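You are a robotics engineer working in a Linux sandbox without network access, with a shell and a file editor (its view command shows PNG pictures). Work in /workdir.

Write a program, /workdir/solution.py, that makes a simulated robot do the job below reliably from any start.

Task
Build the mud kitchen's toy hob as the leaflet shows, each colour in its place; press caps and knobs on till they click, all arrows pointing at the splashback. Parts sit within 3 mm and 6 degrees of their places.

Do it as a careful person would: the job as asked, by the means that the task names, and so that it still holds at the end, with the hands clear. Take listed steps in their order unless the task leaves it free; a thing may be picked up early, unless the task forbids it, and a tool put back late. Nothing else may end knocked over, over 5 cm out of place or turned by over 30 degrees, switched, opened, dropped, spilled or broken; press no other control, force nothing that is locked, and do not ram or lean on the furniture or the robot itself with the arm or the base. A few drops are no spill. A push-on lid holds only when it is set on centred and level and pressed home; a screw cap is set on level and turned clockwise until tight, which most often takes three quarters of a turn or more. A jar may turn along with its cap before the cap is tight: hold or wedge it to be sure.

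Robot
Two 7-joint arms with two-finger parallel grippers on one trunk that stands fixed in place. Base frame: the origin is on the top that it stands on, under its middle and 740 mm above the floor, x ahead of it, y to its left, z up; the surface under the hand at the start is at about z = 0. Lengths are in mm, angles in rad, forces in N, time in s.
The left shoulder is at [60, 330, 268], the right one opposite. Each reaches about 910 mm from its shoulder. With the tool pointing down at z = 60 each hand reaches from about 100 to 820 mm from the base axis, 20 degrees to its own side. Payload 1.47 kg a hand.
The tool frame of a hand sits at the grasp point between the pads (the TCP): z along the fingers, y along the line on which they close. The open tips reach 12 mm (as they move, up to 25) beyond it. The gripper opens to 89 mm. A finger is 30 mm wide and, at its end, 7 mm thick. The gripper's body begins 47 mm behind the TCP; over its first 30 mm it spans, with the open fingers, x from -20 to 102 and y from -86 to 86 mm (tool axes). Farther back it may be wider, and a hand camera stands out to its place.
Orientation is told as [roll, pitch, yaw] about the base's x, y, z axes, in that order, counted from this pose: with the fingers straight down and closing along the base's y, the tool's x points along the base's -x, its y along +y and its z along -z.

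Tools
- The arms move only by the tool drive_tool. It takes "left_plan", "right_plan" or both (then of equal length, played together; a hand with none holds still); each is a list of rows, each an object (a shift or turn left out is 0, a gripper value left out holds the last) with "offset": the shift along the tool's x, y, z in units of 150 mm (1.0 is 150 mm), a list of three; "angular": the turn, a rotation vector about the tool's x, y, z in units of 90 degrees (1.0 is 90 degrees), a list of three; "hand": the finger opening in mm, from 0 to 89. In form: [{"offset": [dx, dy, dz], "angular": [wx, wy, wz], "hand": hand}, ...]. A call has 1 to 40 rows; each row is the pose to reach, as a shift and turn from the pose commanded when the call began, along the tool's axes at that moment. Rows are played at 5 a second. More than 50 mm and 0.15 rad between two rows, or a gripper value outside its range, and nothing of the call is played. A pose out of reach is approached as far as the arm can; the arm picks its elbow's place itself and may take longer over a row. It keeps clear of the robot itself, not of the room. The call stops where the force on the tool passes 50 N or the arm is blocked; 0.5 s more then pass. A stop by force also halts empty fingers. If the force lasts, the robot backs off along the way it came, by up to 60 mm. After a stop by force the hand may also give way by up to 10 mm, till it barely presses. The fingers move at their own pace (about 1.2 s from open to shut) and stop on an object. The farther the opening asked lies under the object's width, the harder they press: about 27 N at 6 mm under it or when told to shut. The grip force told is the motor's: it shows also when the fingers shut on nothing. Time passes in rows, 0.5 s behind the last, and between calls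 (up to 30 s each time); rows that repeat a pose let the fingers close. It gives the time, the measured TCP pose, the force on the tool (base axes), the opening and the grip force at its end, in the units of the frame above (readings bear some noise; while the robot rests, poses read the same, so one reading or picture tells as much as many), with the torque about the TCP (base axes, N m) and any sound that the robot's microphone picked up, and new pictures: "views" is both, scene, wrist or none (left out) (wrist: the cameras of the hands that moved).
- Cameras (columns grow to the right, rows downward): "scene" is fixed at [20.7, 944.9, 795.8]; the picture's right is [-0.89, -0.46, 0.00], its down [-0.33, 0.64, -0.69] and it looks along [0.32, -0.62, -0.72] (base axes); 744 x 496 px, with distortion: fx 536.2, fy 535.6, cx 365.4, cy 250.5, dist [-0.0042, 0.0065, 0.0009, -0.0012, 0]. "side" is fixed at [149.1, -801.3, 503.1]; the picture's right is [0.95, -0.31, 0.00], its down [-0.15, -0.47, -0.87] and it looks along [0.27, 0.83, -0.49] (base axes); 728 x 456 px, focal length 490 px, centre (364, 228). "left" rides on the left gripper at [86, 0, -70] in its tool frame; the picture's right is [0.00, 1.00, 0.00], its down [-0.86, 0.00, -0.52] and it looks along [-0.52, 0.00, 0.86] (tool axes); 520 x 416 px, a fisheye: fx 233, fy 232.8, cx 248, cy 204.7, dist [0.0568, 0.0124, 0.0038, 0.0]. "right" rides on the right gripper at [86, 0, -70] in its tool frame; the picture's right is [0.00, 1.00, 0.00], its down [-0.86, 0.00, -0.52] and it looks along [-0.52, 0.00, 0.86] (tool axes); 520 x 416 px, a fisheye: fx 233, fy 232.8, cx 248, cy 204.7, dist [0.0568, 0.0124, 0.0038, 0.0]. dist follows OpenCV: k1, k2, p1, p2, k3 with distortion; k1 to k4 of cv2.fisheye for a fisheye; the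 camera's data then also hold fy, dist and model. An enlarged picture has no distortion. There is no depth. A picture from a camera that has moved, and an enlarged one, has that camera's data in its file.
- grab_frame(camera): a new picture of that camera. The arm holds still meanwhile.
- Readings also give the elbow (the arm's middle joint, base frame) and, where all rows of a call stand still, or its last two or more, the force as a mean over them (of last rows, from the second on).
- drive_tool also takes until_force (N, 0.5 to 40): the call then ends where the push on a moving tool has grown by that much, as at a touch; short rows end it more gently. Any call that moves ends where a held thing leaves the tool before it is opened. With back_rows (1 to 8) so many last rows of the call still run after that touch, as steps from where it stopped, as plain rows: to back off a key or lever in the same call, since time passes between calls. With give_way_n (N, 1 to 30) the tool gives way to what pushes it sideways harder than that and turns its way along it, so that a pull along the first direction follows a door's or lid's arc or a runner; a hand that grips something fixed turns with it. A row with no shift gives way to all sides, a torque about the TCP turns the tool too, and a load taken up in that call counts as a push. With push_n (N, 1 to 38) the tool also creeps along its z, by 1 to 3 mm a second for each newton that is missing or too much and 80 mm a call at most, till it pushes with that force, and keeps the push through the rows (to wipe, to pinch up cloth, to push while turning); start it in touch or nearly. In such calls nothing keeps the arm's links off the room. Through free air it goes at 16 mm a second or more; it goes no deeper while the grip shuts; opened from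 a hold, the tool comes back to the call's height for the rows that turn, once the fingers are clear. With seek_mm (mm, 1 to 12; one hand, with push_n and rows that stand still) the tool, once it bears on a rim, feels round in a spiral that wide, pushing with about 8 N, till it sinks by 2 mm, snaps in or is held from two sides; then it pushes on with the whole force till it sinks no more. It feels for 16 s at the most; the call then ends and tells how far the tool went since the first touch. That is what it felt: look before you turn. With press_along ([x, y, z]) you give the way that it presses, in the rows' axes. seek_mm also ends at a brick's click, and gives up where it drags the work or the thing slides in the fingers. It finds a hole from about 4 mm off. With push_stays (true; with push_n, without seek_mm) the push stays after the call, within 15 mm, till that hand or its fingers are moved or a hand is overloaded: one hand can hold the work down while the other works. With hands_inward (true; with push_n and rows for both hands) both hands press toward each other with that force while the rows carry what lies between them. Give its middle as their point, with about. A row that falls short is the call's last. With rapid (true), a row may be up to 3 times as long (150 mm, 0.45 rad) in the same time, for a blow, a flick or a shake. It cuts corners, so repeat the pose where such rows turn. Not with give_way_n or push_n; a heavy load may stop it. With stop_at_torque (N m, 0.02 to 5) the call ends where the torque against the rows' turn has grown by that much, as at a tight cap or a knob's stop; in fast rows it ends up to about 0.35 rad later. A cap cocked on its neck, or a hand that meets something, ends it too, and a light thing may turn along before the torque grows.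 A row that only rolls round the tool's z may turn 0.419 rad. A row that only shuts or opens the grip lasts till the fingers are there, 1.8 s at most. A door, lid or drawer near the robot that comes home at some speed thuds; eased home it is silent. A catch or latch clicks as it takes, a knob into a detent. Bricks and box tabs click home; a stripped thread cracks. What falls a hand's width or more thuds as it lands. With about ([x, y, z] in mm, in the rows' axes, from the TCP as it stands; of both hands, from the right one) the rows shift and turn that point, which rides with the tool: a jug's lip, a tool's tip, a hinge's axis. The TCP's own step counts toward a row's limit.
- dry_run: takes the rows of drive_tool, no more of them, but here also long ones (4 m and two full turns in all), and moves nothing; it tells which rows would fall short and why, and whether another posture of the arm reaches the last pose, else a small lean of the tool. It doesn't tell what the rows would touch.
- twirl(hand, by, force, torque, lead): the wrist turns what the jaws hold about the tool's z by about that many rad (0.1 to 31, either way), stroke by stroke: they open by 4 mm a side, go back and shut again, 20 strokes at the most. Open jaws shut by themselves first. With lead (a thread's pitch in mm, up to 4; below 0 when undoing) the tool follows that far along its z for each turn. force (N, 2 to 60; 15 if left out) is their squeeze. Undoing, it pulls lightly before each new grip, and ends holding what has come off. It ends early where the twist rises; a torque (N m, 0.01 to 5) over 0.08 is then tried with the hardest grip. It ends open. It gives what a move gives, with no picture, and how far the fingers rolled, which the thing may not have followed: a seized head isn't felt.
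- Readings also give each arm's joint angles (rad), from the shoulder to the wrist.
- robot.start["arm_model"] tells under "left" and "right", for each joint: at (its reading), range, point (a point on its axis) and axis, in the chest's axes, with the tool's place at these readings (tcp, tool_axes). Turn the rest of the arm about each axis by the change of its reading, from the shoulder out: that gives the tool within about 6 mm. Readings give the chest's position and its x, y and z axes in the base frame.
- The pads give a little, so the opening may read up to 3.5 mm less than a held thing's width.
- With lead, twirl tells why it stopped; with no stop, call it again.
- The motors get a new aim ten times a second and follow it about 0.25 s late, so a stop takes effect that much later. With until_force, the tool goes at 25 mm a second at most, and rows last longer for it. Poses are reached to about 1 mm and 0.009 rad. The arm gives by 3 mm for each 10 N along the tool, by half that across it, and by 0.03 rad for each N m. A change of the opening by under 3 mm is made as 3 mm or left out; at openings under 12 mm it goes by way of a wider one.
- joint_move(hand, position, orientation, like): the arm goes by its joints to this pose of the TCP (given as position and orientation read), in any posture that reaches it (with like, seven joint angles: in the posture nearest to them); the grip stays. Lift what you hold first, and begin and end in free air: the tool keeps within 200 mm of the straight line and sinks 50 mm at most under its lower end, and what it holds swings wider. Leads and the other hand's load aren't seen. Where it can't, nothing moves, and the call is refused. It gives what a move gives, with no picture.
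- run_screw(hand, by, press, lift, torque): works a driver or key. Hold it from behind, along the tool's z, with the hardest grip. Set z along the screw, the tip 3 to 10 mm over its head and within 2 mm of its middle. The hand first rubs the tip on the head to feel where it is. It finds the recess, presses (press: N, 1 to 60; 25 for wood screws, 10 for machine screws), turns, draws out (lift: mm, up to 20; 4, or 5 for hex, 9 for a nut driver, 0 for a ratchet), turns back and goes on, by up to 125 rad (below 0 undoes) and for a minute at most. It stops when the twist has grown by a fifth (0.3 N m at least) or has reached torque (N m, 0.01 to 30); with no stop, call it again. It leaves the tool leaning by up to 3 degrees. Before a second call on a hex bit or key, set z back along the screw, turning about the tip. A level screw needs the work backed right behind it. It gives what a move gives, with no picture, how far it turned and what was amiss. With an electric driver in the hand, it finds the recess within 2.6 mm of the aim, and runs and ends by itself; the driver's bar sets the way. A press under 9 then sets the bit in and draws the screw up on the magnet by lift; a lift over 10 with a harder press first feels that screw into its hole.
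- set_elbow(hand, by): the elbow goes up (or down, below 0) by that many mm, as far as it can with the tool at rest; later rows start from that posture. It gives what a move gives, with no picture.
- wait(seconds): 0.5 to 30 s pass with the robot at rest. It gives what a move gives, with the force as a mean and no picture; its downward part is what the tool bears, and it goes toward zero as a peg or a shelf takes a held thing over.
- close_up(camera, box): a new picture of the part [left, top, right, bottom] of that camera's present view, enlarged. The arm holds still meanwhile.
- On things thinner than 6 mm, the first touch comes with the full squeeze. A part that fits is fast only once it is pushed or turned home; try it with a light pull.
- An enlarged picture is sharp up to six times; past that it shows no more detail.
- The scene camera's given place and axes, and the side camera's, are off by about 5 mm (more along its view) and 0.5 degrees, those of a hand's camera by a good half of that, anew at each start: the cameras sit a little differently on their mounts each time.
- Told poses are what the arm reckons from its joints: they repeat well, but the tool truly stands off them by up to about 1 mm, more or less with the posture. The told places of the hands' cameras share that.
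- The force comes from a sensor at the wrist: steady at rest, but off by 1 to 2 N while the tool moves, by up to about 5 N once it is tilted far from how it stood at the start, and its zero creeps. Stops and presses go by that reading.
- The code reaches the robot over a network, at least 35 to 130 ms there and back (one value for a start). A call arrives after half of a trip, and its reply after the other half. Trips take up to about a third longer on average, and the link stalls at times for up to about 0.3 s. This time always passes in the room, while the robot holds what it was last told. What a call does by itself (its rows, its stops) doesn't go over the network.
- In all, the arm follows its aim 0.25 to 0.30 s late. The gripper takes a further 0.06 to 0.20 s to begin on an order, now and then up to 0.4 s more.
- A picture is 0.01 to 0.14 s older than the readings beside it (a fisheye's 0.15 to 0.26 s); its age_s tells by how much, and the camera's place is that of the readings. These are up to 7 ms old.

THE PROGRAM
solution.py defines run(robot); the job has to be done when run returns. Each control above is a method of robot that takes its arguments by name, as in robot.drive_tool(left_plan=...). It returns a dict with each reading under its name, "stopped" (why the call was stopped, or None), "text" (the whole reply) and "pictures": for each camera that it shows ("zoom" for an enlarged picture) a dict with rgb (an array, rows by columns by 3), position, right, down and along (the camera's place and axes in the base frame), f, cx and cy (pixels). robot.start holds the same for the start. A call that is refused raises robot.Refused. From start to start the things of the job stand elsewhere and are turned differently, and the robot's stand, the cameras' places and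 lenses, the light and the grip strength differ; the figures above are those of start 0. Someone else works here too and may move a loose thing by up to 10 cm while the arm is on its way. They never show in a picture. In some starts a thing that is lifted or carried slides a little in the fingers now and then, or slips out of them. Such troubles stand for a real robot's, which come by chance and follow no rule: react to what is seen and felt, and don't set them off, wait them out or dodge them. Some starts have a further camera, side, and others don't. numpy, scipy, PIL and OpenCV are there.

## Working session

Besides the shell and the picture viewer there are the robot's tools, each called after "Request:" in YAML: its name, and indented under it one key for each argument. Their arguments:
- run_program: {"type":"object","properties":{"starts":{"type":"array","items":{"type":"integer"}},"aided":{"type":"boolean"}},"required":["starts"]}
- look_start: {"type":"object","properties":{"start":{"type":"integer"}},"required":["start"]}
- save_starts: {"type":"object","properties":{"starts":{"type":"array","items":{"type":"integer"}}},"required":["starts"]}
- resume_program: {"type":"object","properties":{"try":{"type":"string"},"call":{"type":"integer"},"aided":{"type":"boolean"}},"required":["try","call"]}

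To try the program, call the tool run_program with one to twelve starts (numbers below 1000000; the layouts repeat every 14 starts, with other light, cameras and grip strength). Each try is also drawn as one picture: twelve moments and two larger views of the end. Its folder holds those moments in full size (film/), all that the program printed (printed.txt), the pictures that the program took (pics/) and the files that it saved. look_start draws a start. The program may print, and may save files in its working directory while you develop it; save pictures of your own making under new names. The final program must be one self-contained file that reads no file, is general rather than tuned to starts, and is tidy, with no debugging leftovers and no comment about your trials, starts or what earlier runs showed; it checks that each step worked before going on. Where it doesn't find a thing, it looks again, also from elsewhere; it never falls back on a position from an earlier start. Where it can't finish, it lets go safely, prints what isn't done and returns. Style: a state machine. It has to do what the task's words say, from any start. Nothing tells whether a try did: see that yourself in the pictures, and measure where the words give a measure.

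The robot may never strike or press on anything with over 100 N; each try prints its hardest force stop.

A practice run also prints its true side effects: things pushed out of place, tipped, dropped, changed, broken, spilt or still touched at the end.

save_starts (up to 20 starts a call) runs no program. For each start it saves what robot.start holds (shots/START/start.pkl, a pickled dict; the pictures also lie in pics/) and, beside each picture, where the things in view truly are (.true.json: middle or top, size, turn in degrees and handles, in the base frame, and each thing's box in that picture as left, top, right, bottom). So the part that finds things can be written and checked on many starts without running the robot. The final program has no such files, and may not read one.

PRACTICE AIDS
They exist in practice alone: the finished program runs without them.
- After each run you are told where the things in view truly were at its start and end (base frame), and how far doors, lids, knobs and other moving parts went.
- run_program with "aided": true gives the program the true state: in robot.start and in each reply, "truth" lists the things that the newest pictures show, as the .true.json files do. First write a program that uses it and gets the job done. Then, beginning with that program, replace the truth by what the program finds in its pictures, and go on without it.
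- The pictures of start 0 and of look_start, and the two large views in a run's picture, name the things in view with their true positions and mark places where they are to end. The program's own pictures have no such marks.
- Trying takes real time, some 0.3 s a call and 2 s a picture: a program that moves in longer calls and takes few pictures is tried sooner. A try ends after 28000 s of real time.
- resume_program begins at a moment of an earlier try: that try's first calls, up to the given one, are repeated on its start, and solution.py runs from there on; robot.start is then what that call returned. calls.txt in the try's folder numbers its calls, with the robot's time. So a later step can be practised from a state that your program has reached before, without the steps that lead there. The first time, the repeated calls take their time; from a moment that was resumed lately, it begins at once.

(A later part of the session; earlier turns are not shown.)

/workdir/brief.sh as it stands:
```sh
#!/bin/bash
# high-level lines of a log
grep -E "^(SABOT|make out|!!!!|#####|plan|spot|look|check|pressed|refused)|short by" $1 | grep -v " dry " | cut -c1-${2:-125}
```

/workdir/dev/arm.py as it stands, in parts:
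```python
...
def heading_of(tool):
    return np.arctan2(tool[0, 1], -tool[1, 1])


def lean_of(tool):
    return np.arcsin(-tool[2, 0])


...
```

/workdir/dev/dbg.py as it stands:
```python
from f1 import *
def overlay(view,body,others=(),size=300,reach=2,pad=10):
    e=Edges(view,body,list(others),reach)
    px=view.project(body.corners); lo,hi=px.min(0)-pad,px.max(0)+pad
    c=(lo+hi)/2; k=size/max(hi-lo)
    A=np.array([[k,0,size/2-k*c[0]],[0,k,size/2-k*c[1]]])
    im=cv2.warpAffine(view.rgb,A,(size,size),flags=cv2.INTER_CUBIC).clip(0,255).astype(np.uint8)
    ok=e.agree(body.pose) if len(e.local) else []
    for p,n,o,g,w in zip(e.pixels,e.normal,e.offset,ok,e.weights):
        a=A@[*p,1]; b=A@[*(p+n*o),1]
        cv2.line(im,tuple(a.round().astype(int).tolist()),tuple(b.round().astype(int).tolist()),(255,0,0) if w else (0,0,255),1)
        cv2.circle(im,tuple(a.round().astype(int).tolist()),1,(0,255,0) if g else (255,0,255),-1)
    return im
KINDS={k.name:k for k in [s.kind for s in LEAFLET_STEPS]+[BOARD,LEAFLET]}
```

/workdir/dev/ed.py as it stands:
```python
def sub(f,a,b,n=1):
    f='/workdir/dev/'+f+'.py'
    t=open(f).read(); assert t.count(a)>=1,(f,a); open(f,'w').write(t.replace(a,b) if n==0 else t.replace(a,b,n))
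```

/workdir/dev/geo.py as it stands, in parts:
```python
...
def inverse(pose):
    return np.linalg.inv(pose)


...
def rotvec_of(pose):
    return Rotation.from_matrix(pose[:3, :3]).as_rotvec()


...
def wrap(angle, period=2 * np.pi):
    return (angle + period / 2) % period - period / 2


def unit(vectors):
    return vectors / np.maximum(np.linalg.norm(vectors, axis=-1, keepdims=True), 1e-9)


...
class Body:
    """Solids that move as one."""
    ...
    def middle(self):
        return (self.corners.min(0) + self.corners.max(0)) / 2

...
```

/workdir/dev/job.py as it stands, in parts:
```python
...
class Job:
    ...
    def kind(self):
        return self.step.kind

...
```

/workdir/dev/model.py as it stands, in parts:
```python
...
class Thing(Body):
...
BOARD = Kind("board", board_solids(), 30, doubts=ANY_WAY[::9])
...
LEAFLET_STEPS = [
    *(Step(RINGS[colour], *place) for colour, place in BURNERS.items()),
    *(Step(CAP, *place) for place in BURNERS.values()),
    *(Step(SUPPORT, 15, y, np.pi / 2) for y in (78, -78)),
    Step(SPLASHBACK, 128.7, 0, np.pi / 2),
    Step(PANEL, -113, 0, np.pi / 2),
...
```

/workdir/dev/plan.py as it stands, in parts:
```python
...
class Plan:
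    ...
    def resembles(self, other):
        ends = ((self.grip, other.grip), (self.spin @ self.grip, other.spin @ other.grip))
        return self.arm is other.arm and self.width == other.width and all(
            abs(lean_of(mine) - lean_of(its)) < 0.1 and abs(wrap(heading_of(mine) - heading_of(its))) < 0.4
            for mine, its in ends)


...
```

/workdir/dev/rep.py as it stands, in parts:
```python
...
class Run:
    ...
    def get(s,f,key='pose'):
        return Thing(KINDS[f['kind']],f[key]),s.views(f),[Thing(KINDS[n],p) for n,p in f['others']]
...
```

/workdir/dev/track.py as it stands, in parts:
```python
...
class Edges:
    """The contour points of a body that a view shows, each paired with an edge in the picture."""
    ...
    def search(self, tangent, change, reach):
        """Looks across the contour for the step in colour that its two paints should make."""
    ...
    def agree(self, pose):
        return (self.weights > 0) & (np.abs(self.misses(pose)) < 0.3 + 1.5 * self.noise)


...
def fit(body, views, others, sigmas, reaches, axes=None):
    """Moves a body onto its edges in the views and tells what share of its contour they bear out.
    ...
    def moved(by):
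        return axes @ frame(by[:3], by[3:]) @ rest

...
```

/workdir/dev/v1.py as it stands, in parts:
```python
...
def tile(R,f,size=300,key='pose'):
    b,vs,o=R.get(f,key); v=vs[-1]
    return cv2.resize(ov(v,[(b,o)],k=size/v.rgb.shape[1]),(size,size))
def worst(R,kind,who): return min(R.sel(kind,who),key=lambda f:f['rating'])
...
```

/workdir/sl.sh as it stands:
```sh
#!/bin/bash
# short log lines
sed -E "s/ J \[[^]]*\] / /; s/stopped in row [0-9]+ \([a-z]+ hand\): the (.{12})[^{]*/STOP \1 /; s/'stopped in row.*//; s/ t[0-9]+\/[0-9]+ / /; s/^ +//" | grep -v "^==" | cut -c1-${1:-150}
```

```bash
cd /workdir && ./sum.sh 039 | cut -c1-170; ./brief.sh runs/039_start2007/log.txt | tail -24;  ./brief.sh runs/039_start2008/log.txt | head -12
```

```text
039_start2002 t1040/1005 min ratings {'look': 0.87, 'board': 0.8, 'in': 0.76, 'check': 0.76} press T19 T15 T14 T17 T18 T17 T16 T17
  424:cap check 0.86 (-0.4 -0.1 1.1|-0.5 2.8 -30.0)
039_start2003 t1358/1325 min ratings {'look': 0.9, 'board': 0.74, 'in': 0.85, 'check': 0.75} press T18 T22 T18 T16 T14 T15 T16 T18
  161:yellow ring: it slipped out of the fingers
  339:cap check 0.88 (-0.2 -0.5 2.3|-0.6 -0.9 -100.0)
  587:pan support: the grip has gone slack
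  591:pan support: it slipped out of the fingers
  645:pan support plan left lean -0.0 turns 105.38 146.87 2.43 7
  704:splashback slid 0.89 (-0.5 0.1 -3.3|-0.0 2.1 -0.4)
  1083:knob seek [-0.5, 1.2, -8.2]
039_start2004 t1226/1265 min ratings {'look': 0.0, 'board': 0.74, 'in': 0.55, 'check': 0.8} press T16 T13 T17 T19 T15 T15 T14 T17
  78:red ring right hand out of reach, approached as far as the arm can: row 2 (row 2: the arm would mee
  80:red ring: the fingers didn't get round it
  91:red ring: the fingers didn't get round it
  101:red ring: not where it was seen
  865:knob: it lies otherwise than it was seen
  893:knob seek [0.3, -0.4, -7.8]
  1024:knob plan left lean -0.06 turns -28.84 -117.72 1.62 7
  1049:knob seek [-1.4, 1.3, 0.2]
039_start2005 t969/1001 min ratings {'look': 0.88, 'board': 0.82, 'in': 0.51, 'check': 0.73} press T17 T16 T14 T15 T15 T17 T15 T15
  
039_start2006 t1453/1373 min ratings {'look': 0.77, 'board': 0.84, 'in': 0.75, 'check': 0.84} press T19 T17 T17 T17 T19 T17 T17 T18
  381:cap check 0.92 (0.9 0.6 3.0|2.8 -0.4 -40.0)
  460:pan support: it slipped out of the fingers
  663:knob panel: it slipped out of the fingers
  952:knob slid 0.96 (-0.8 0.1 -4.2|0.1 -0.7 -0.0)
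  1118:knob seek [-0.6, -0.8, -7.9]
039_start2007 t2045/2452 min ratings {'look': 0.0, 'board': 0.78, 'in': 0.55, 'check': 0.73} press T19 T16 T15 T19 T17 T19 T19
  446:pan support: it slipped out of the fingers
  558:pan support slid 0.96 (-0.6 0.3 -4.3|0.0 0.5 -0.3)
  904:knob: the fingers didn't get round it
  912:knob: not where it was seen
  969:knob seek [-2.1, -0.2, 0.2]
  1079:knob plan left lean 12.0 turns -87.97 41.03 2.62 14
  1092:knob: it slipped out of the fingers
  1178:knob: no way to bring it to its place
  1263:knob: no way to bring it to its place
  1348:knob: no way to bring it to its place
039_start2008 t493/634 min ratings {'look': 0.0} press
  148:red ring: the fingers didn't get round it
  156:red ring: not where it was seen
  214:red ring: no way to bring it to its place
  339:red ring: no way to bring it to its place
  397:red ring: no way to bring it to its place
spot 2.16 (470.0 -31.5 0.0|0.0 0.0 0.0)
plan left lean 12.0 turns -87.97 41.03 2.62 14
look 0.97 (-13.0 -141.8 0.0|0.0 0.0 173.8) (0.4 -0.6 0.0|0.0 0.0 1.2)
!!!! it slipped out of the fingers
##### knob (-17.4 -135.7 0.0|0.0 0.0 -29.6)
make out [(0.77, 89, 0), (0.76, 89, 0), (0.41, 90, 0), (0.27, 179, 0), (0.25, 180, 0), (0.24, 180, 0), (0.24, 179, 0), (0.24,
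spot 5.98 (470.0 448.3 0.0|0.0 0.0 180.0)
spot 6.06 (410.0 -61.7 0.0|0.0 0.0 -90.0)
spot 6.11 (350.0 -61.7 0.0|0.0 0.0 90.0)
!!!! no way to bring it to its place
##### knob (-17.5 -136.9 0.0|0.0 0.0 -35.3)
make out [(0.78, 89, 0), (0.74, 89, 0), (0.42, 90, 1), (0.26, 121, 0), (0.24, 179, 0), (0.23, 180, 0), (0.23, 179, 0), (0.22,
spot 6.0 (470.0 448.3 0.0|0.0 0.0 -90.0)
spot 6.02 (410.0 -31.7 0.0|0.0 0.0 -90.0)
spot 6.11 (470.0 -31.7 0.0|0.0 0.0 90.0)
spot 6.13 (350.0 -61.7 0.0|0.0 0.0 180.0)
!!!! no way to bring it to its place
##### knob (-17.9 -135.0 0.0|0.0 0.0 -29.8)
make out [(0.77, 90, 1), (0.71, 89, 0), (0.41, 90, 1), (0.27, 121, 0), (0.27, 89, 0), (0.23, 121, 0), (0.23, 89, 0), (0.22, 1
spot 5.95 (470.0 448.1 0.0|0.0 0.0 0.0)
spot 6.06 (380.0 -31.9 0.0|0.0 0.0 180.0)
spot 6.01 (500.0 -31.9 0.0|0.0 0.0 -90.0)
spot 6.08 (440.0 -61.9 0.0|0.0 0.0 90.0)
!!!! no way to bring it to its place
##### red ring (520.4 -480.7 0.0|0.0 0.0 12.5)
plan right lean -0.0 turns -39.34 3.06 0.68 0
look 0.98 (520.2 -480.8 0.0|0.0 0.0 12.5) (-0.3 -0.1 0.0|0.0 0.0 0.0)
!!!! the fingers didn't get round it
plan right lean -0.0 turns -39.32 33.06 0.73 1
look 0.0 (520.2 -480.8 0.0|0.0 0.0 12.5) (0.0 0.0 0.0|0.0 0.0 0.0)
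!!!! not where it was seen
##### red ring (463.3 -546.5 0.0|0.0 0.0 -10.7)
spot 3.8 (230.0 -575.4 0.0|0.0 0.0 0.0)
spot 3.82 (260.0 -515.4 0.0|0.0 0.0 0.0)
spot 3.92 (260.0 -635.4 0.0|0.0 0.0 0.0)
spot 3.96 (200.0 114.6 0.0|0.0 0.0 0.0)
```

```bash
cd /workdir && cat mont.py; ls runs/039_start2007/pics/*.png | tail -8; ls runs/039_start2008/pics/*.png | wc -l
```

```text
import sys
from PIL import Image
out,cols=sys.argv[1],int(sys.argv[2]); ims=[Image.open(f).convert('RGB') for f in sys.argv[3:]]
w=max(i.width for i in ims);h=max(i.height for i in ims)
m=Image.new('RGB',(w*cols,h*((len(ims)+cols-1)//cols)))
for k,i in enumerate(ims): m.paste(i,((k%cols)*w,(k//cols)*h))
m.save(out)
runs/039_start2007/pics/968_left.png
runs/039_start2007/pics/970_left.png
runs/039_start2007/pics/974_left.png
runs/039_start2007/pics/975_zoom.png
runs/039_start2007/pics/977_left.png
runs/039_start2007/pics/978_zoom.png
runs/039_start2007/pics/980_left.png
runs/039_start2007/pics/981_zoom.png
104
```

```bash
cd /workdir && sed -n '1040,1096p' runs/039_start2007/log.txt | ./sl.sh 150 | awk '/dry/{n++; if(n>4) next} 1' | tail -32; echo; sed -n '1160,1178p' runs/039_start2007/log.txt | ./sl.sh 190 | grep -v "^#[0-9]* joint" | head -8; echo; sed -n '200,214p' runs/039_start2008/log.txt | ./sl.sh 200 | head -8; sed -n '72,82p' runs/039_start2004/log.txt | ./sl.sh 260; python3 mont.py pics/m1.png 3 runs/039_start2007/pics/977_left.png runs/039_start2007/pics/978_zoom.png $(ls runs/039_start2008/film/* | tail -1)
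```

```text
#763 drive l n1  [241.1, 174.3, 159.4] F [0.0, -0.2, -0.6] g 59.7 0.0  
#764 drive l n2  [241.1, 174.3, 159.4] F [0.1, -0.3, -0.6] g 59.7 0.1  
#767 drive l n3  [242.8, 223.9, 159.4] F [-0.1, -0.7, -0.5] g 59.7 0.1  
board 0.8 (353.7 208.5 -0.1|0.2 -0.1 -0.9) [ 0.07 -0.29]
check 0.96 (-0.1 0.1 0.0|0.1 -0.2 -0.0)
##### knob (-12.7 -142.4 0.0|0.0 0.0 172.6)
#770 drive l n14  [406.5, 128.3, 279.8] F [0.2, -0.4, -1.0] g 59.7 0.0  
#771 joint l n0  [387.2, 559.5, 280.0] F [0.2, -0.3, -0.4] g 59.7 0.0  
#772 joint l n0  [-8.3, 724.4, 279.8] F [0.0, -0.4, -0.8] g 59.7 0.1  
#773 joint r n0  [438.1, -460.2, 279.8] F [0.3, 1.1, -0.7] g 59.7 0.0  
#774 joint r n0  [248.2, 22.6, 279.9] F [0.2, 1.0, -0.4] g 59.7 0.0  
#775 dry right hand would fall short: row 26, 27, 28, 29, 30, 31 (row 26: joint 2, 7 at its end (1 is at the shoulder); short by 7.0 mm and 1.309 rad;
spot 2.16 (470.0 -31.5 0.0|0.0 0.0 0.0)
#776 dry right hand would fall short: row 25, 26, 27, 28, 29 (row 25: the arm would meet the robot's body; short by 9.0 mm and 1.03 rad; another postu
#777 dry right hand would fall short: row 25, 26, 27, 28, 29, 30 (row 25: joint 2, 7 at its end (1 is at the shoulder); short by 5.0 mm and 0.908 rad;
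#778 dry right hand would fall short: row 14, 15, 16, 17, 18, 19, 20, 21, 22, 23, 24, 25, 26, 27, 28 (row 14: the arm would meet the robot's body; sho
#781 joint r n0  [438.5, -462.5, 279.5] F [-0.3, 0.9, -0.6] g 59.7 0.0  
#782 joint r n0  [-9.4, -723.9, 279.8] F [0.1, 0.8, -0.4] g 59.7 0.1  
#783 joint l n0  [438.3, 459.9, 280.2] F [0.1, -0.4, -0.8] g 59.7 0.1  
#784 joint l n0  [246.9, -23.1, 280.0] F [0.0, -0.1, -0.6] g 59.7 0.1  
plan left lean 12.0 turns -87.97 41.03 2.62 14
#786 drive l n13  [-33.0, -140.4, 116.5] F [-0.2, -0.2, -0.7] g 59.7 0.0  
look 0.97 (-13.0 -141.8 0.0|0.0 0.0 173.8) (0.4 -0.6 0.0|0.0 0.0 1.2)
#789 drive l n5  [-27.1, -140.4, 86.5] F [0.0, -0.4, -0.5] g 23.8 0.1  
#790 drive l n11 {'until_force': 8} [-17.6, -141.3, 41.9] F [0.0, -0.1, -0.5] g 23.8 0.1  
#791 drive l n1  [-17.6, -141.3, 42.0] F [0.1, -0.1, -0.4] g 12.1 27.7  
#792 drive l n6  [-21.5, -141.3, 61.2] F [0.1, -0.1, -0.6] g 12.1 27.8  
#793 drive l n27  [66.8, -116.6, 146.6] F [0.1, 0.0, -0.1] g 1.2 0.0 STOP held thing l {
!!!! it slipped out of the fingers
#794 drive l n3  [59.3, -121.6, 186.1] F [0.1, -0.4, -0.5] g 1.2 0.0  
#795 drive l n1  [59.4, -121.2, 186.0] F [-0.1, -0.2, -0.4] g 88.9 0.1  
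#796 drive l n14  [247.7, -22.9, 280.5] F [0.1, -0.4, -0.5] g 88.9 0.0  

#865 dry left hand would fall short: row 14, 15, 16, 17, 18, 19, 20, 21, 22, 23 (row 14: the arm would meet the robot's body; short by 1.0 mm and 2.478 rad; an
#866 drive l n18  [247.9, -22.7, 280.5] F [-0.2, -0.3, -0.8] g 88.9 0.0  
spot 6.11 (350.0 -61.7 0.0|0.0 0.0 90.0)
!!!! no way to bring it to its place

spot 3.8 (230.0 -575.4 0.0|0.0 0.0 0.0)
spot 3.82 (260.0 -515.4 0.0|0.0 0.0 0.0)
spot 3.92 (260.0 -635.4 0.0|0.0 0.0 0.0)
spot 3.96 (200.0 114.6 0.0|0.0 0.0 0.0)
!!!! no way to bring it to its place
#60 drive r n12  [77.5, -134.1, 99.8] F [0.1, -0.1, 0.5] g 70.1 0.1  {'head pan, tilt': [-0.117, 1.077]}
look 0.97 (76.4 -133.9 0.0|0.0 0.0 1.3) (-0.1 -0.4 0.0|0.0 0.0 0.0)
#63 drive r n5  [77.1, -134.4, 69.6] F [0.3, -0.2, 0.4] g 70.1 0.1  {'head pan, tilt': [-0.117, 1.077]}
#64 drive r n11 {'until_force': 8} [77.2, -134.5, 68.6] F [0.2, 0.1, 0.6] g 70.1 0.1  {'head pan, tilt': [-0.117, 1.077]}
right hand out of reach, approached as far as the arm can: row 2 (row 2: the arm would meet the robot's body; short by 7.0 mm and 0.0 rad)
#65 drive r n4  [77.0, -133.5, 98.8] F [0.2, -0.3, 0.3] g 70.1 0.0  {'head pan, tilt': [-0.117, 1.077]}
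!!!! the fingers didn't get round it
#66 dry every row is in reach
```

View /workdir/pics/m1.png

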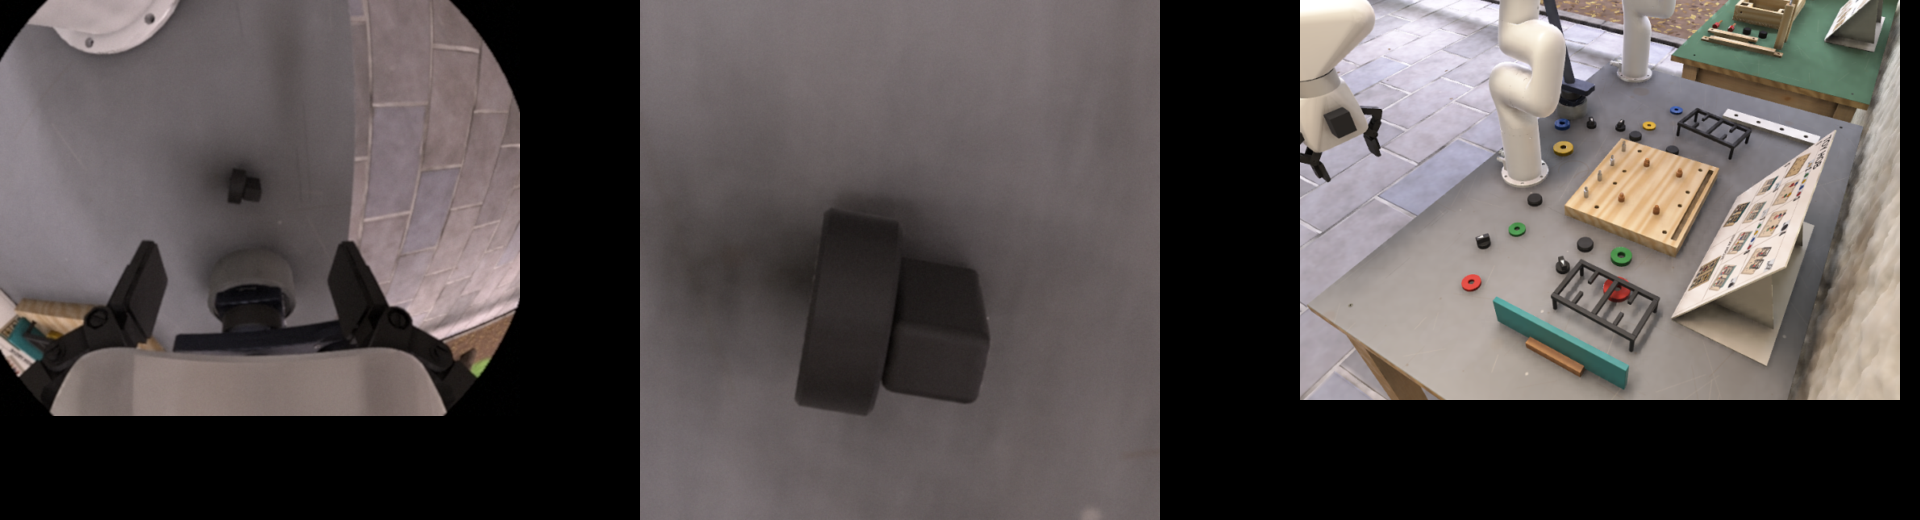

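```bash
cd /workdir && cat dev/p1.py | head -40; grep -c dry <(sed -n '1096,1178p' runs/039_start2007/log.txt); sed -n '1096,1178p' runs/039_start2007/log.txt | grep -E "dry|^spot" | cut -c1-170 | head -12
```

```text
from dbg import *
import job
from job import *
import pickle,time,find
np.set_printoptions(legacy="1.25")
job.log=find.log=lambda *a:None; job.pp=find.pp=lambda p:''
class R: pass
def world(s):
    r=R(); r.start=pickle.load(open(f'/workdir/shots/{s}/start.pkl','rb'))
    J=Job(r); b=J.bench
    th=[Thing(KINDS[n],p) for n,p in pickle.load(open(f'/tmp/found{s}.pkl','rb'))]
    b.board,b.leaflet,b.loose=th[0],th[1],th[2:]
    for t in b.loose: b.note(t)
    return J
def best(J):
    part=J.part
    P=sorted(J.grips(part.pose,part).plans_to(J.grips(J.goal,part,J.spot is None)),key=lambda p:p.cost); bad=[]
    for p in P:
        if any(map(p.resembles,bad)): continue
        J.plan=p; z=J.carrying_height(J.lifted(part.pose@p.grip),J.above_goal(p.grip),inverse(p.grip))
        hover=backed(part.pose@p.grip,HOVER); a=p.arm
        st=a.station(a.outward*np.clip(a.outward*a.polar(hover[:3,3])[0],*SWING_RANGE),400,280,a.turn_at(hover))
        if z and Room(J.bench).travel_height(a,st,hover,[hand_body(p.viewing_gap)]): return p,z,len(bad)
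        bad.append(p)
        if len(bad)>40: break
    return None,None,len(bad)
def show(p,z,k): return '%s%d/%.1f/%d%s'%(p.arm.side[0],round(np.degrees(lean_of(p.grip))),p.cost,z,'*'*k) if p else 'NONE%d'%k
if __name__=='__main__':
  for s in map(int,sys.argv[1:]):
    J=world(s); t0=time.time(); out=[]; B=J.bench
    while J.steps:
        while J.clear_corner()==J.choose_spot:
            part=J.part; out.append('CLEAR %s %s before %s'%(part.kind.name,part.place[:2].round(),J.steps[0].kind.name)); J.choose_spot()
            p,z,k=best(J); out.append(show(p,z,k)); part.pose=J.spot@p.spin; J.spot=None
        J.choose_part(); part=J.part
        p,z,k=best(J)
        if not p or p.cost>3.5 or k: out.append('%s:%s'%(J.kind.name[-8:],show(p,z,k)))
        if not p:
            out.append(str(part.place[:2].round())); t1=time.time(); J.choose_spot(); out.append('spot %s %.0fs'%(J.spot is not None and J.spot[:2,3].round(),time.time()-t1))
            if J.spot is not None:
27
spot 5.98 (470.0 448.3 0.0|0.0 0.0 180.0)
spot 6.06 (410.0 -61.7 0.0|0.0 0.0 -90.0)
   #839 dry left hand would fall short: row 14, 15, 16, 17, 18, 19, 20, 21, 22, 23, 24, 25, 26, 27 (row 14: the arm would meet the robot's body; short by 1.0 mm a
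   #840 dry left hand would fall short: row 14, 15, 16, 17, 18, 19, 20, 21, 22, 23, 24, 25, 26, 27, 28 (row 14: the arm would meet the robot's body; short by 1.0 
   #841 dry left hand would fall short: row 14, 15, 16, 17, 18, 19, 20, 21, 22, 23, 24, 25, 26, 27, 28, 29, 30, 31, 32, 33, 34, 35, 36 (row 14: the arm would meet
   #842 dry left hand would fall short: row 14, 15, 16, 17, 18, 19, 20, 21, 22, 23 (row 14: the arm would meet the robot's body; short by 1.0 mm and 2.566 rad; an
   #843 dry left hand would fall short: row 14, 15, 16, 17, 18, 19, 20, 21, 22, 23 (row 14: the arm would meet the robot's body; short by 1.0 mm and 2.478 rad; an
   #844 dry left hand would fall short: row 14, 15, 16, 17, 18, 19, 20, 21, 22, 23 (row 14: the arm would meet the robot's body; short by 1.0 mm and 2.566 rad; an
   #845 dry left hand would fall short: row 14, 15, 16, 17, 18, 19, 20, 21, 22, 23, 24, 25, 26, 27, 28, 29, 30, 31 (row 14: the arm would meet the robot's body; s
   #846 dry left hand would fall short: row 14, 15, 16, 17, 18, 19, 20, 21, 22, 23, 24, 25, 26, 27, 28, 29, 30, 31, 32, 33, 34, 35, 36 (row 14: the arm would meet
   #847 dry left hand would fall short: row 14, 15, 16, 17, 18, 19, 20, 21, 22, 23 (row 14: the arm would meet the robot's body; short by 1.0 mm and 2.478 rad; an
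   #848 dry left hand would fall short: row 6, 7, 8, 9, 10, 11, 12, 13, 14, 15, 16 (row 6: the arm would meet the robot's body; short by 4.0 mm and 0.07 rad; anot
```

```bash
cd /workdir && for s in 2002 2003 2004 2005 2006 2007; do awk -v s=$s '/^#####/{n=$2" "$3} /^plan/{p=$2" "$4} /^in hand/{if($3<0.76) print s, NR, n, p, $0}' runs/039_start$s/log.txt; done | cut -c1-120; cat dev/v1.py; cat dev/rep.py
```

```text
2004 247 yellow ring left -0.0 in hand 0.55 (0.2 1.4 -0.6|0.2 -0.3 -0.0)
2004 633 splashback (485.6 right -0.0 in hand 0.73 (-0.0 -0.1 -1.1|0.0 0.3 -0.2)
2005 158 yellow ring left -0.0 in hand 0.51 (-0.6 -0.3 -0.2|-0.3 0.6 0.0)
2006 166 yellow ring left -0.0 in hand 0.75 (-0.3 0.1 -0.2|0.2 0.1 -0.0)
2007 158 yellow ring left -0.0 in hand 0.55 (-1.4 0.2 -0.9|0.1 0.0 0.0)
from rep import *
def tile(R,f,size=300,key='pose'):
    b,vs,o=R.get(f,key); v=vs[-1]
    return cv2.resize(ov(v,[(b,o)],k=size/v.rgb.shape[1]),(size,size))
def worst(R,kind,who): return min(R.sel(kind,who),key=lambda f:f['rating'])
if __name__=='__main__':
    T=[]
    R=Run('019_start284'); T.append(tile(R,R.sel('blue ring','line_up')[0]))
    R=Run('019_start295'); T.append(tile(R,R.sel('yellow ring','check')[0]))
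    f=worst(R,'cap','check'); print(f['rating']); T.append(tile(R,f))
    R=Run('019_start289'); f=worst(R,'cap','check'); print(f['rating']); T.append(tile(R,f))
    cv2.imwrite('/tmp/a.png',np.hstack(T)[...,::-1])
from dbg import *
import pickle
class Run:
    def __init__(s,name):
        s.dir=glob.glob(f'/workdir/runs/{name}*')[0]; s.fits=pickle.load(open(s.dir+'/fits.pkl','rb'))
        s.files=[f for f in sorted(glob.glob(s.dir+'/pics/*.png'),key=lambda f:int(os.path.basename(f).split('_')[0])) if not os.path.basename(f).startswith('000')]
    def views(s,f):
        out=[]
        for n,pose,tool,gap in f['views']:
            v=View(load(s.files[n-1])); v.pose=pose; v.hand=[Body(gripper_solids(gap,1.5),tool)]; out.append(v)
        return out
    def get(s,f,key='pose'):
        return Thing(KINDS[f['kind']],f[key]),s.views(f),[Thing(KINDS[n],p) for n,p in f['others']]
    def sel(s,kind,who): return [f for f in s.fits if kind in (f['kind'] or '') and f['who']==who]
def ov(v,bodies,k=1,mag=1):
    im=cv2.resize(v.rgb,None,fx=k,fy=k,interpolation=cv2.INTER_CUBIC).clip(0,255).astype(np.uint8)
    for b,o in bodies:
        e=Edges(v,b,o,2); ok=e.agree(b.pose) if len(e.local) else []
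        for p,n,f,g,w in zip(e.pixels,e.normal,e.offset,ok,e.weights):
            a=((p+.5)*k-.5).round().astype(int).tolist(); c=((p+n*f*mag+.5)*k-.5).round().astype(int).tolist()
            cv2.line(im,a,c,(255,0,0) if w else (0,0,255)); cv2.circle(im,a,1,(0,255,0) if g else (255,0,255),-1)
    return im
```

```bash
cd /workdir/dev && cat > v3.py <<'E'
from v1 import *
T=[]
for s in (2004,2005,2007):
    R=Run(f'039_start{s}'); f=worst(R,'yellow ring','line_up'); T.append(tile(R,f,400))
    b,vs,o=R.get(f); print([(len(e.local),round(e.agree(b.pose).mean(),2),round(float(np.median(e.strength)),2)) for v in vs for e in [Edges(v,b,o,0.8)]])
cv2.imwrite('/tmp/a.png',np.hstack(T)[...,::-1])
E
python3 v3.py
```

```text
[(67, np.float64(0.52), 0.12), (127, np.float64(0.58), 0.15)]
[(68, np.float64(0.5), 0.08), (122, np.float64(0.52), 0.11)]
[(73, np.float64(0.59), 0.23), (132, np.float64(0.55), 0.16)]
```

View /tmp/a.png

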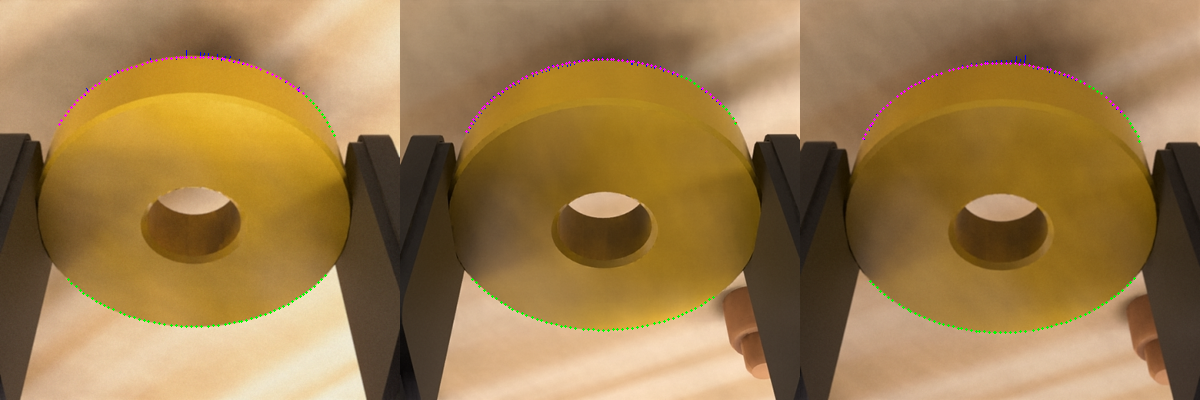

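```bash
cd /workdir/dev && python3 - <<'E'
from ed import sub
sub('track','''            self.search(tangent, change[clear], reach)
''','''            self.search(tangent, change[clear], colours[1][clear], reach)
''')
sub('track','''    def search(self, tangent, change, reach):
        """Looks across the contour for the step in colour that its two paints should make."""''','''    def search(self, tangent, change, behind, reach):
        """Looks across the contour for the step in colour that its two paints should make, shadows discounted."""''')
sub('track','''        gauge = change - 0.75 * change.mean(1, keepdims=True)
''','''        gauge = change - DISCOUNT * unit(behind) * np.sum(change * unit(behind), 1, keepdims=True)
        if not DISCOUNT: gauge = change - 0.75 * change.mean(1, keepdims=True)  # dev
''')
sub('track','''CLOSE_IN = (''','''DISCOUNT = 0.85         # the share of a step in lightness alone that may be a shadow's
CLOSE_IN = (''')
E
cat > g1.py <<'E'
from rep import *
import track, collections, multiprocessing as mp
D=(0,0.75,0.85,0.92)
def one(name):
    R=Run(name); out=[]
    for f in R.fits:
        if f['kind'] in (None,'board') or f['who'] not in('line_up','check','sight_part') or f['rating']<0.45: continue
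        row=[]
        for d in D:
            track.DISCOUNT=d
            b,vs,o=R.get(f,'before'); r=fit(b,vs,o,f['sigmas'],f['reaches'],f['axes']); row.append((r,np.linalg.norm(b.middle-Body(b.solids,f['pose']).middle)))
        out.append((f['who'],f['kind'],row))
    return out
if __name__=='__main__':
    names=[os.path.basename(d) for p in sys.argv[1:] for d in glob.glob(f'/workdir/runs/{p}*')]
    G=collections.defaultdict(list)
    for res in mp.Pool(2).map(one,names):
        for w,k,row in res: G[w,k].append(row)
    for (w,k),rows in sorted(G.items()):
        a=np.array(rows); print(f'{w[:7]:8}{k[:13]:14}',' '.join('%.2f/%.2f'%(a[:,i,0].min(),a[:,i,0].mean()) for i in range(len(D))),' move',*['%.1f'%a[:,i,1].max() for i in range(1,len(D))])
E
time OMP_NUM_THREADS=1 python3 g1.py 039_start200[2-7] 031_
```

```text
check   blue collar    0.69/0.80 0.69/0.80 0.69/0.80 0.68/0.78  move 0.1 1.4 1.5
check   blue ring      0.84/0.91 0.81/0.90 0.87/0.93 0.91/0.95  move 0.0 0.0 0.1
check   cap            0.41/0.65 0.44/0.64 0.43/0.64 0.42/0.64  move 1.8 1.7 1.6
check   green collar   0.64/0.83 0.67/0.85 0.67/0.85 0.66/0.85  move 0.1 0.1 0.1
check   green ring     0.87/0.90 0.86/0.90 0.88/0.91 0.90/0.92  move 0.0 0.0 0.0
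check   knob           0.37/0.76 0.36/0.76 0.36/0.76 0.36/0.76  move 7.6 7.5 7.8
check   knob panel     0.78/0.84 0.79/0.84 0.77/0.83 0.72/0.79  move 0.1 0.2 2.2
check   pan support    0.83/0.87 0.82/0.87 0.83/0.87 0.83/0.87  move 0.0 0.0 0.0
check   red collar     0.70/0.81 0.71/0.83 0.72/0.85 0.75/0.88  move 0.2 0.2 0.2
check   red ring       0.75/0.85 0.79/0.88 0.87/0.91 0.92/0.95  move 0.1 0.2 0.2
check   splashback     0.92/0.96 0.94/0.97 0.97/0.98 0.97/0.98  move 0.2 0.3 0.7
check   yellow collar  0.71/0.88 0.72/0.89 0.74/0.91 0.76/0.92  move 0.2 0.1 0.1
check   yellow ring    0.79/0.89 0.82/0.92 0.88/0.95 0.94/0.98  move 0.1 0.1 0.2
line_up blue collar    0.72/0.93 0.85/0.95 0.95/0.96 0.95/0.97  move 0.2 0.1 0.3
line_up blue ring      0.97/0.97 0.96/0.97 0.96/0.97 0.96/0.97  move 0.2 0.2 0.3
line_up cap            0.18/0.73 0.16/0.73 0.16/0.73 0.15/0.74  move 13.3 8.2 3.0
line_up green collar   0.52/0.92 0.51/0.92 0.52/0.92 0.62/0.93  move 3.2 0.4 0.5
line_up green ring     0.95/0.96 0.95/0.96 0.95/0.96 0.97/0.97  move 0.1 0.1 0.1
line_up knob           0.48/0.84 0.52/0.87 0.50/0.86 0.50/0.85  move 8.3 8.2 7.5
line_up knob panel     0.90/0.95 0.90/0.95 0.90/0.95 0.90/0.95  move 0.3 0.3 0.2
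line_up pan support    0.83/0.87 0.83/0.87 0.83/0.87 0.83/0.87  move 0.0 0.0 0.0
line_up red collar     0.76/0.94 0.80/0.95 0.87/0.96 0.90/0.96  move 0.4 0.7 0.6
line_up red ring       0.91/0.95 0.92/0.97 0.94/0.97 0.97/0.97  move 0.0 0.0 0.0
line_up splashback     0.73/0.88 0.78/0.91 0.89/0.92 0.89/0.92  move 0.3 0.7 1.0
line_up yellow collar  0.92/0.95 0.92/0.95 0.94/0.96 0.93/0.96  move 0.1 0.1 0.2
line_up yellow ring    0.51/0.72 0.63/0.82 0.83/0.93 0.95/0.97  move 0.3 0.5 0.5
sight_p blue collar    0.91/0.96 0.91/0.96 0.95/0.97 0.96/0.97  move 0.0 0.1 0.1
sight_p blue ring      0.80/0.92 0.80/0.92 0.83/0.93 0.85/0.94  move 0.0 0.1 0.1
sight_p cap            0.84/0.94 0.84/0.94 0.84/0.94 0.84/0.94  move 0.0 0.0 0.0
sight_p green collar   0.89/0.96 0.89/0.96 0.92/0.96 0.95/0.97  move 0.0 0.2 0.2
sight_p green ring     0.88/0.93 0.88/0.93 0.89/0.94 0.92/0.95  move 0.0 0.0 0.0
sight_p knob           0.62/0.92 0.62/0.92 0.62/0.92 0.62/0.92  move 0.2 0.2 0.2
sight_p knob panel     0.96/0.97 0.96/0.97 0.96/0.97 0.96/0.97  move 0.0 0.0 0.0
sight_p pan support    0.92/0.97 0.92/0.97 0.92/0.97 0.92/0.97  move 0.0 0.0 0.0
sight_p red collar     0.96/0.97 0.96/0.97 0.96/0.97 0.95/0.96  move 0.0 0.1 0.1
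sight_p red ring       0.77/0.95 0.77/0.95 0.79/0.96 0.80/0.95  move 0.0 0.0 0.0
sight_p splashback     0.97/0.97 0.97/0.97 0.97/0.97 0.97/0.97  move 0.9 0.9 0.8
sight_p yellow collar  0.95/0.97 0.95/0.97 0.92/0.96 0.89/0.96  move 0.0 0.1 0.1
sight_p yellow ring    0.89/0.96 0.89/0.96 0.90/0.96 0.92/0.95  move 0.0 0.0 0.0
real	1m28.537s
user	2m40.829s
sys	0m1.543s
```

```bash
cd /workdir/dev && cat > g1.py <<'E'
from rep import *
import track, collections, multiprocessing as mp
D=(0,0.75,0.83)
HOB={}
for i,s in enumerate(LEAFLET_STEPS):
    HOB.setdefault(s.kind.name,BOARD.solids+[q.moved(t.pose) for t in LEAFLET_STEPS[:i] for q in t.kind.solids])
def one(name):
    R=Run(name); out=[]; cur=None; last=None
    for f in R.fits:
        if f['who']=='sight_part' and f['kind']: cur=f['kind']
        if f['who']=='line_up': last=(f['kind'],f['pose'])
        if f['who']=='check': last=(f['kind'],f['pose'])
        board=f['kind']=='board'
        if not f['kind'] or f['who'] not in('line_up','check','sight_place') or f['rating']<0.45 or board and (f['sigmas'][0]!=1 or len(f['views'])<2): continue
        row=[]
        for d in D:
            track.DISCOUNT=d
            b,vs,o=R.get(f,'before')
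            for t in o:
                if t.kind is BOARD: t.solids=HOB[cur]
            if board:
                o=o+[Body(HOB[cur][len(BOARD.solids):],b.pose)]
                for v in vs: v.hand.append(Thing(KINDS[last[0]],last[1]))
            r=fit(b,vs,o,f['sigmas'],f['reaches'],f['axes'])
            if not d: ref=b.corners if board else b.middle[None]
            row.append((r,np.linalg.norm(((b.corners if board else b.middle[None])-ref)[:,:2],axis=1).max()))
        out.append((f['who'],f['kind'],row))
    return out
if __name__=='__main__':
    names=[os.path.basename(d) for p in sys.argv[1:] for d in glob.glob(f'/workdir/runs/{p}*')]
    G=collections.defaultdict(list)
    for res in mp.Pool(2).map(one,names):
        for w,k,row in res: G[w,k.split()[-1]].append(row)
    for (w,k),rows in sorted(G.items()):
        a=np.array(rows); print(f'{w[:7]:8}{k[:13]:14}',' '.join('%.2f/%.2f'%(a[:,i,0].min(),a[:,i,0].mean()) for i in range(len(D))),' move',*['%.2f/%.1f'%(a[:,i,1].mean(),a[:,i,1].max()) for i in range(1,len(D))])
E
time OMP_NUM_THREADS=1 python3 g1.py 039_start200[2-7] 031_; cat f3.py
```

```text
# survey offline on the first tours of recorded runs
from rep import *
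import find; find.log=lambda *a:0; find.pp=lambda p:""
def mk(f):
    v=View(load(f)); v.hand=[Body(gripper_solids(89,1.5),v.told@inverse(CAMERA_IN_TOOL))]; return v
def tours(d,grade=None):
    V=[]
    for side in ('left','right'):
        fs=sorted(glob.glob(d+f'/pics/*_{side}.png'),key=lambda f:int(os.path.basename(f).split('_')[0]))
        fs=[f for f in fs if not os.path.basename(f).startswith('000')]
        W=[v for v in map(mk,fs[:6])]
        if grade:
            for v in W: v.rgb=grade(side,v.rgb).astype(np.float32)
        import re
        m=re.search(r'mount %s \((.*?)\)'%side,open(d+'/log.txt').read())
        if m:
            a=[float(x) for x in m.group(1).replace('|',' ').split()]; M=frame(a[:3],np.radians(a[3:]))
            for v in W: v.pose=v.told@M
        t=table_colour(W)
        for v in W: v.table=t
        V+=W
    return V
def survey(V):
    B=Bench([np.array([60,330,268.]),np.array([60,-330,268.])])
    if not B.find_board(V): return 'NO BOARD'
    B.find_parts(V,LEAFLET_STEPS); c=Counter(s.kind.name for s in LEAFLET_STEPS); c.subtract(p.kind.name for p in B.loose)
    return '%d %s %s min %.2f'%(len(B.loose),'' if B.leaflet else 'NO LEAFLET',[k for k,n in c.items() if n],min(p.q for p in B.loose))
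if __name__=='__main__':
    for n in sys.argv[1:]:
        for d in sorted(glob.glob(f'/workdir/runs/{n}*')): print(d[-3:],survey(tours(d)))multiprocessing.pool.RemoteTraceback: 
"""
Traceback (most recent call last):
  File "/workdir/dev/g1.py", line 23, in one
    for v in vs: v.hand.append(Thing(KINDS[last[0]],last[1]))
                                     ~~~~~^^^^^^^^^
KeyError: None
"""

The above exception was the direct cause of the following exception:

Traceback (most recent call last):
  File "/workdir/dev/g1.py", line 32, in <module>
    for res in mp.Pool(2).map(one,names):
               ~~~~~~~~~~~~~~^^^^^^^^^^^
KeyError: None

real	0m58.970s
user	1m40.100s
sys	0m0.649s
```

```bash
cd /workdir/dev && sed -i "s/if f\['who'\]=='line_up':/if f['who']=='line_up' and f['kind']:/; s/if f\['who'\]=='check':/if f['who']=='check' and f['kind']:/" g1.py && OMP_NUM_THREADS=1 python3 g1.py 039_start200[2-7] 031_ 2>&1 | tail -20
```

```text
check   cap            0.75/0.90 0.65/0.88 0.73/0.90  move 0.03/0.3 0.03/0.2
check   collar         0.73/0.85 0.73/0.85 0.74/0.87  move 0.00/0.0 0.01/0.1
check   knob           0.78/0.92 0.77/0.90 0.79/0.92  move 0.02/0.1 0.01/0.0
check   panel          0.78/0.84 0.79/0.84 0.77/0.83  move 0.02/0.0 0.02/0.1
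check   ring           0.75/0.89 0.79/0.90 0.85/0.92  move 0.02/0.1 0.02/0.1
check   splashback     0.92/0.96 0.94/0.97 0.97/0.98  move 0.06/0.2 0.10/0.2
check   support        0.89/0.94 0.88/0.93 0.88/0.93  move 0.01/0.0 0.01/0.0
line_up cap            0.69/0.88 0.70/0.87 0.69/0.88  move 0.01/0.1 0.01/0.0
line_up collar         0.93/0.96 0.92/0.95 0.93/0.96  move 0.01/0.0 0.01/0.1
line_up knob           0.78/0.92 0.76/0.92 0.78/0.92  move 0.00/0.0 0.00/0.0
line_up panel          0.90/0.94 0.90/0.94 0.90/0.94  move 0.00/0.0 0.00/0.0
line_up ring           0.51/0.90 0.63/0.93 0.76/0.95  move 0.03/0.3 0.04/0.3
line_up splashback     0.73/0.88 0.78/0.91 0.89/0.92  move 0.06/0.2 0.11/0.4
line_up support        0.91/0.94 0.91/0.94 0.91/0.95  move 0.01/0.0 0.01/0.0
sight_p board          0.30/0.84 0.30/0.85 0.30/0.85  move 0.08/1.1 0.11/1.1
```

```bash
cd /workdir/dev && python3 - <<'E'
from ed import sub
sub('track','''        if not DISCOUNT: gauge = change - 0.75 * change.mean(1, keepdims=True)  # dev
''','')
sub('track','DISCOUNT = 0.85         # the share of a step in lightness alone that may be a shadow\'s','SHADOW = 0.85           # the share of a step in lightness alone that is put down to a shadow')
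sub('track','change - DISCOUNT *','change - SHADOW *')
# plans: rule out a grip alone
sub('plan','''    def resembles(self, other):
        ends = ((self.grip, other.grip), (self.spin @ self.grip, other.spin @ other.grip))
        return self.arm is other.arm and self.width == other.width and all(
            abs(lean_of(mine) - lean_of(its)) < 0.1 and abs(wrap(heading_of(mine) - heading_of(its))) < 0.4
            for mine, its in ends)
''','''    def takes_like(self, other):
        return self.arm is other.arm and self.width == other.width and alike(self.grip, other.grip)

    def gives_like(self, other):
        return self.takes_like(other) and alike(self.spin @ self.grip, other.spin @ other.grip)
''')
sub('plan','''def hand_body(gap):''','''def alike(tool, other):
    """Whether two poses of the tool lean and turn much the same way."""
    return np.abs(rotvec_of(inverse(tool) @ other) / (0.1, 0.1, 0.4)).max() < 1 or (
        abs(lean_of(tool) - lean_of(other)) < 0.1 and abs(wrap(heading_of(tool) - heading_of(other))) < 0.4)


def hand_body(gap):''')
E
grep -n "ruled_out" job.py | grep -v dbg
```

```text
27:        self.ruled_out = []         # plans that failed for this part
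197:        self.part, self.spot, self.ruled_out = parts[0], None, []
254:            options = [plan for plan in options if not any(map(plan.resembles, self.ruled_out))]
257:            change_of_arms = 1.5 if self.ruled_out else 0.4
265:                self.ruled_out.append(self.plan)
267:            self.ruled_out.append(self.plan)
286:        self.spot, self.ruled_out = spots[np.argmin(costs)], []
332:        self.ruled_out.append(self.plan)
479:            self.ruled_out = []
566:        self.spot, self.ruled_out = None, []
```

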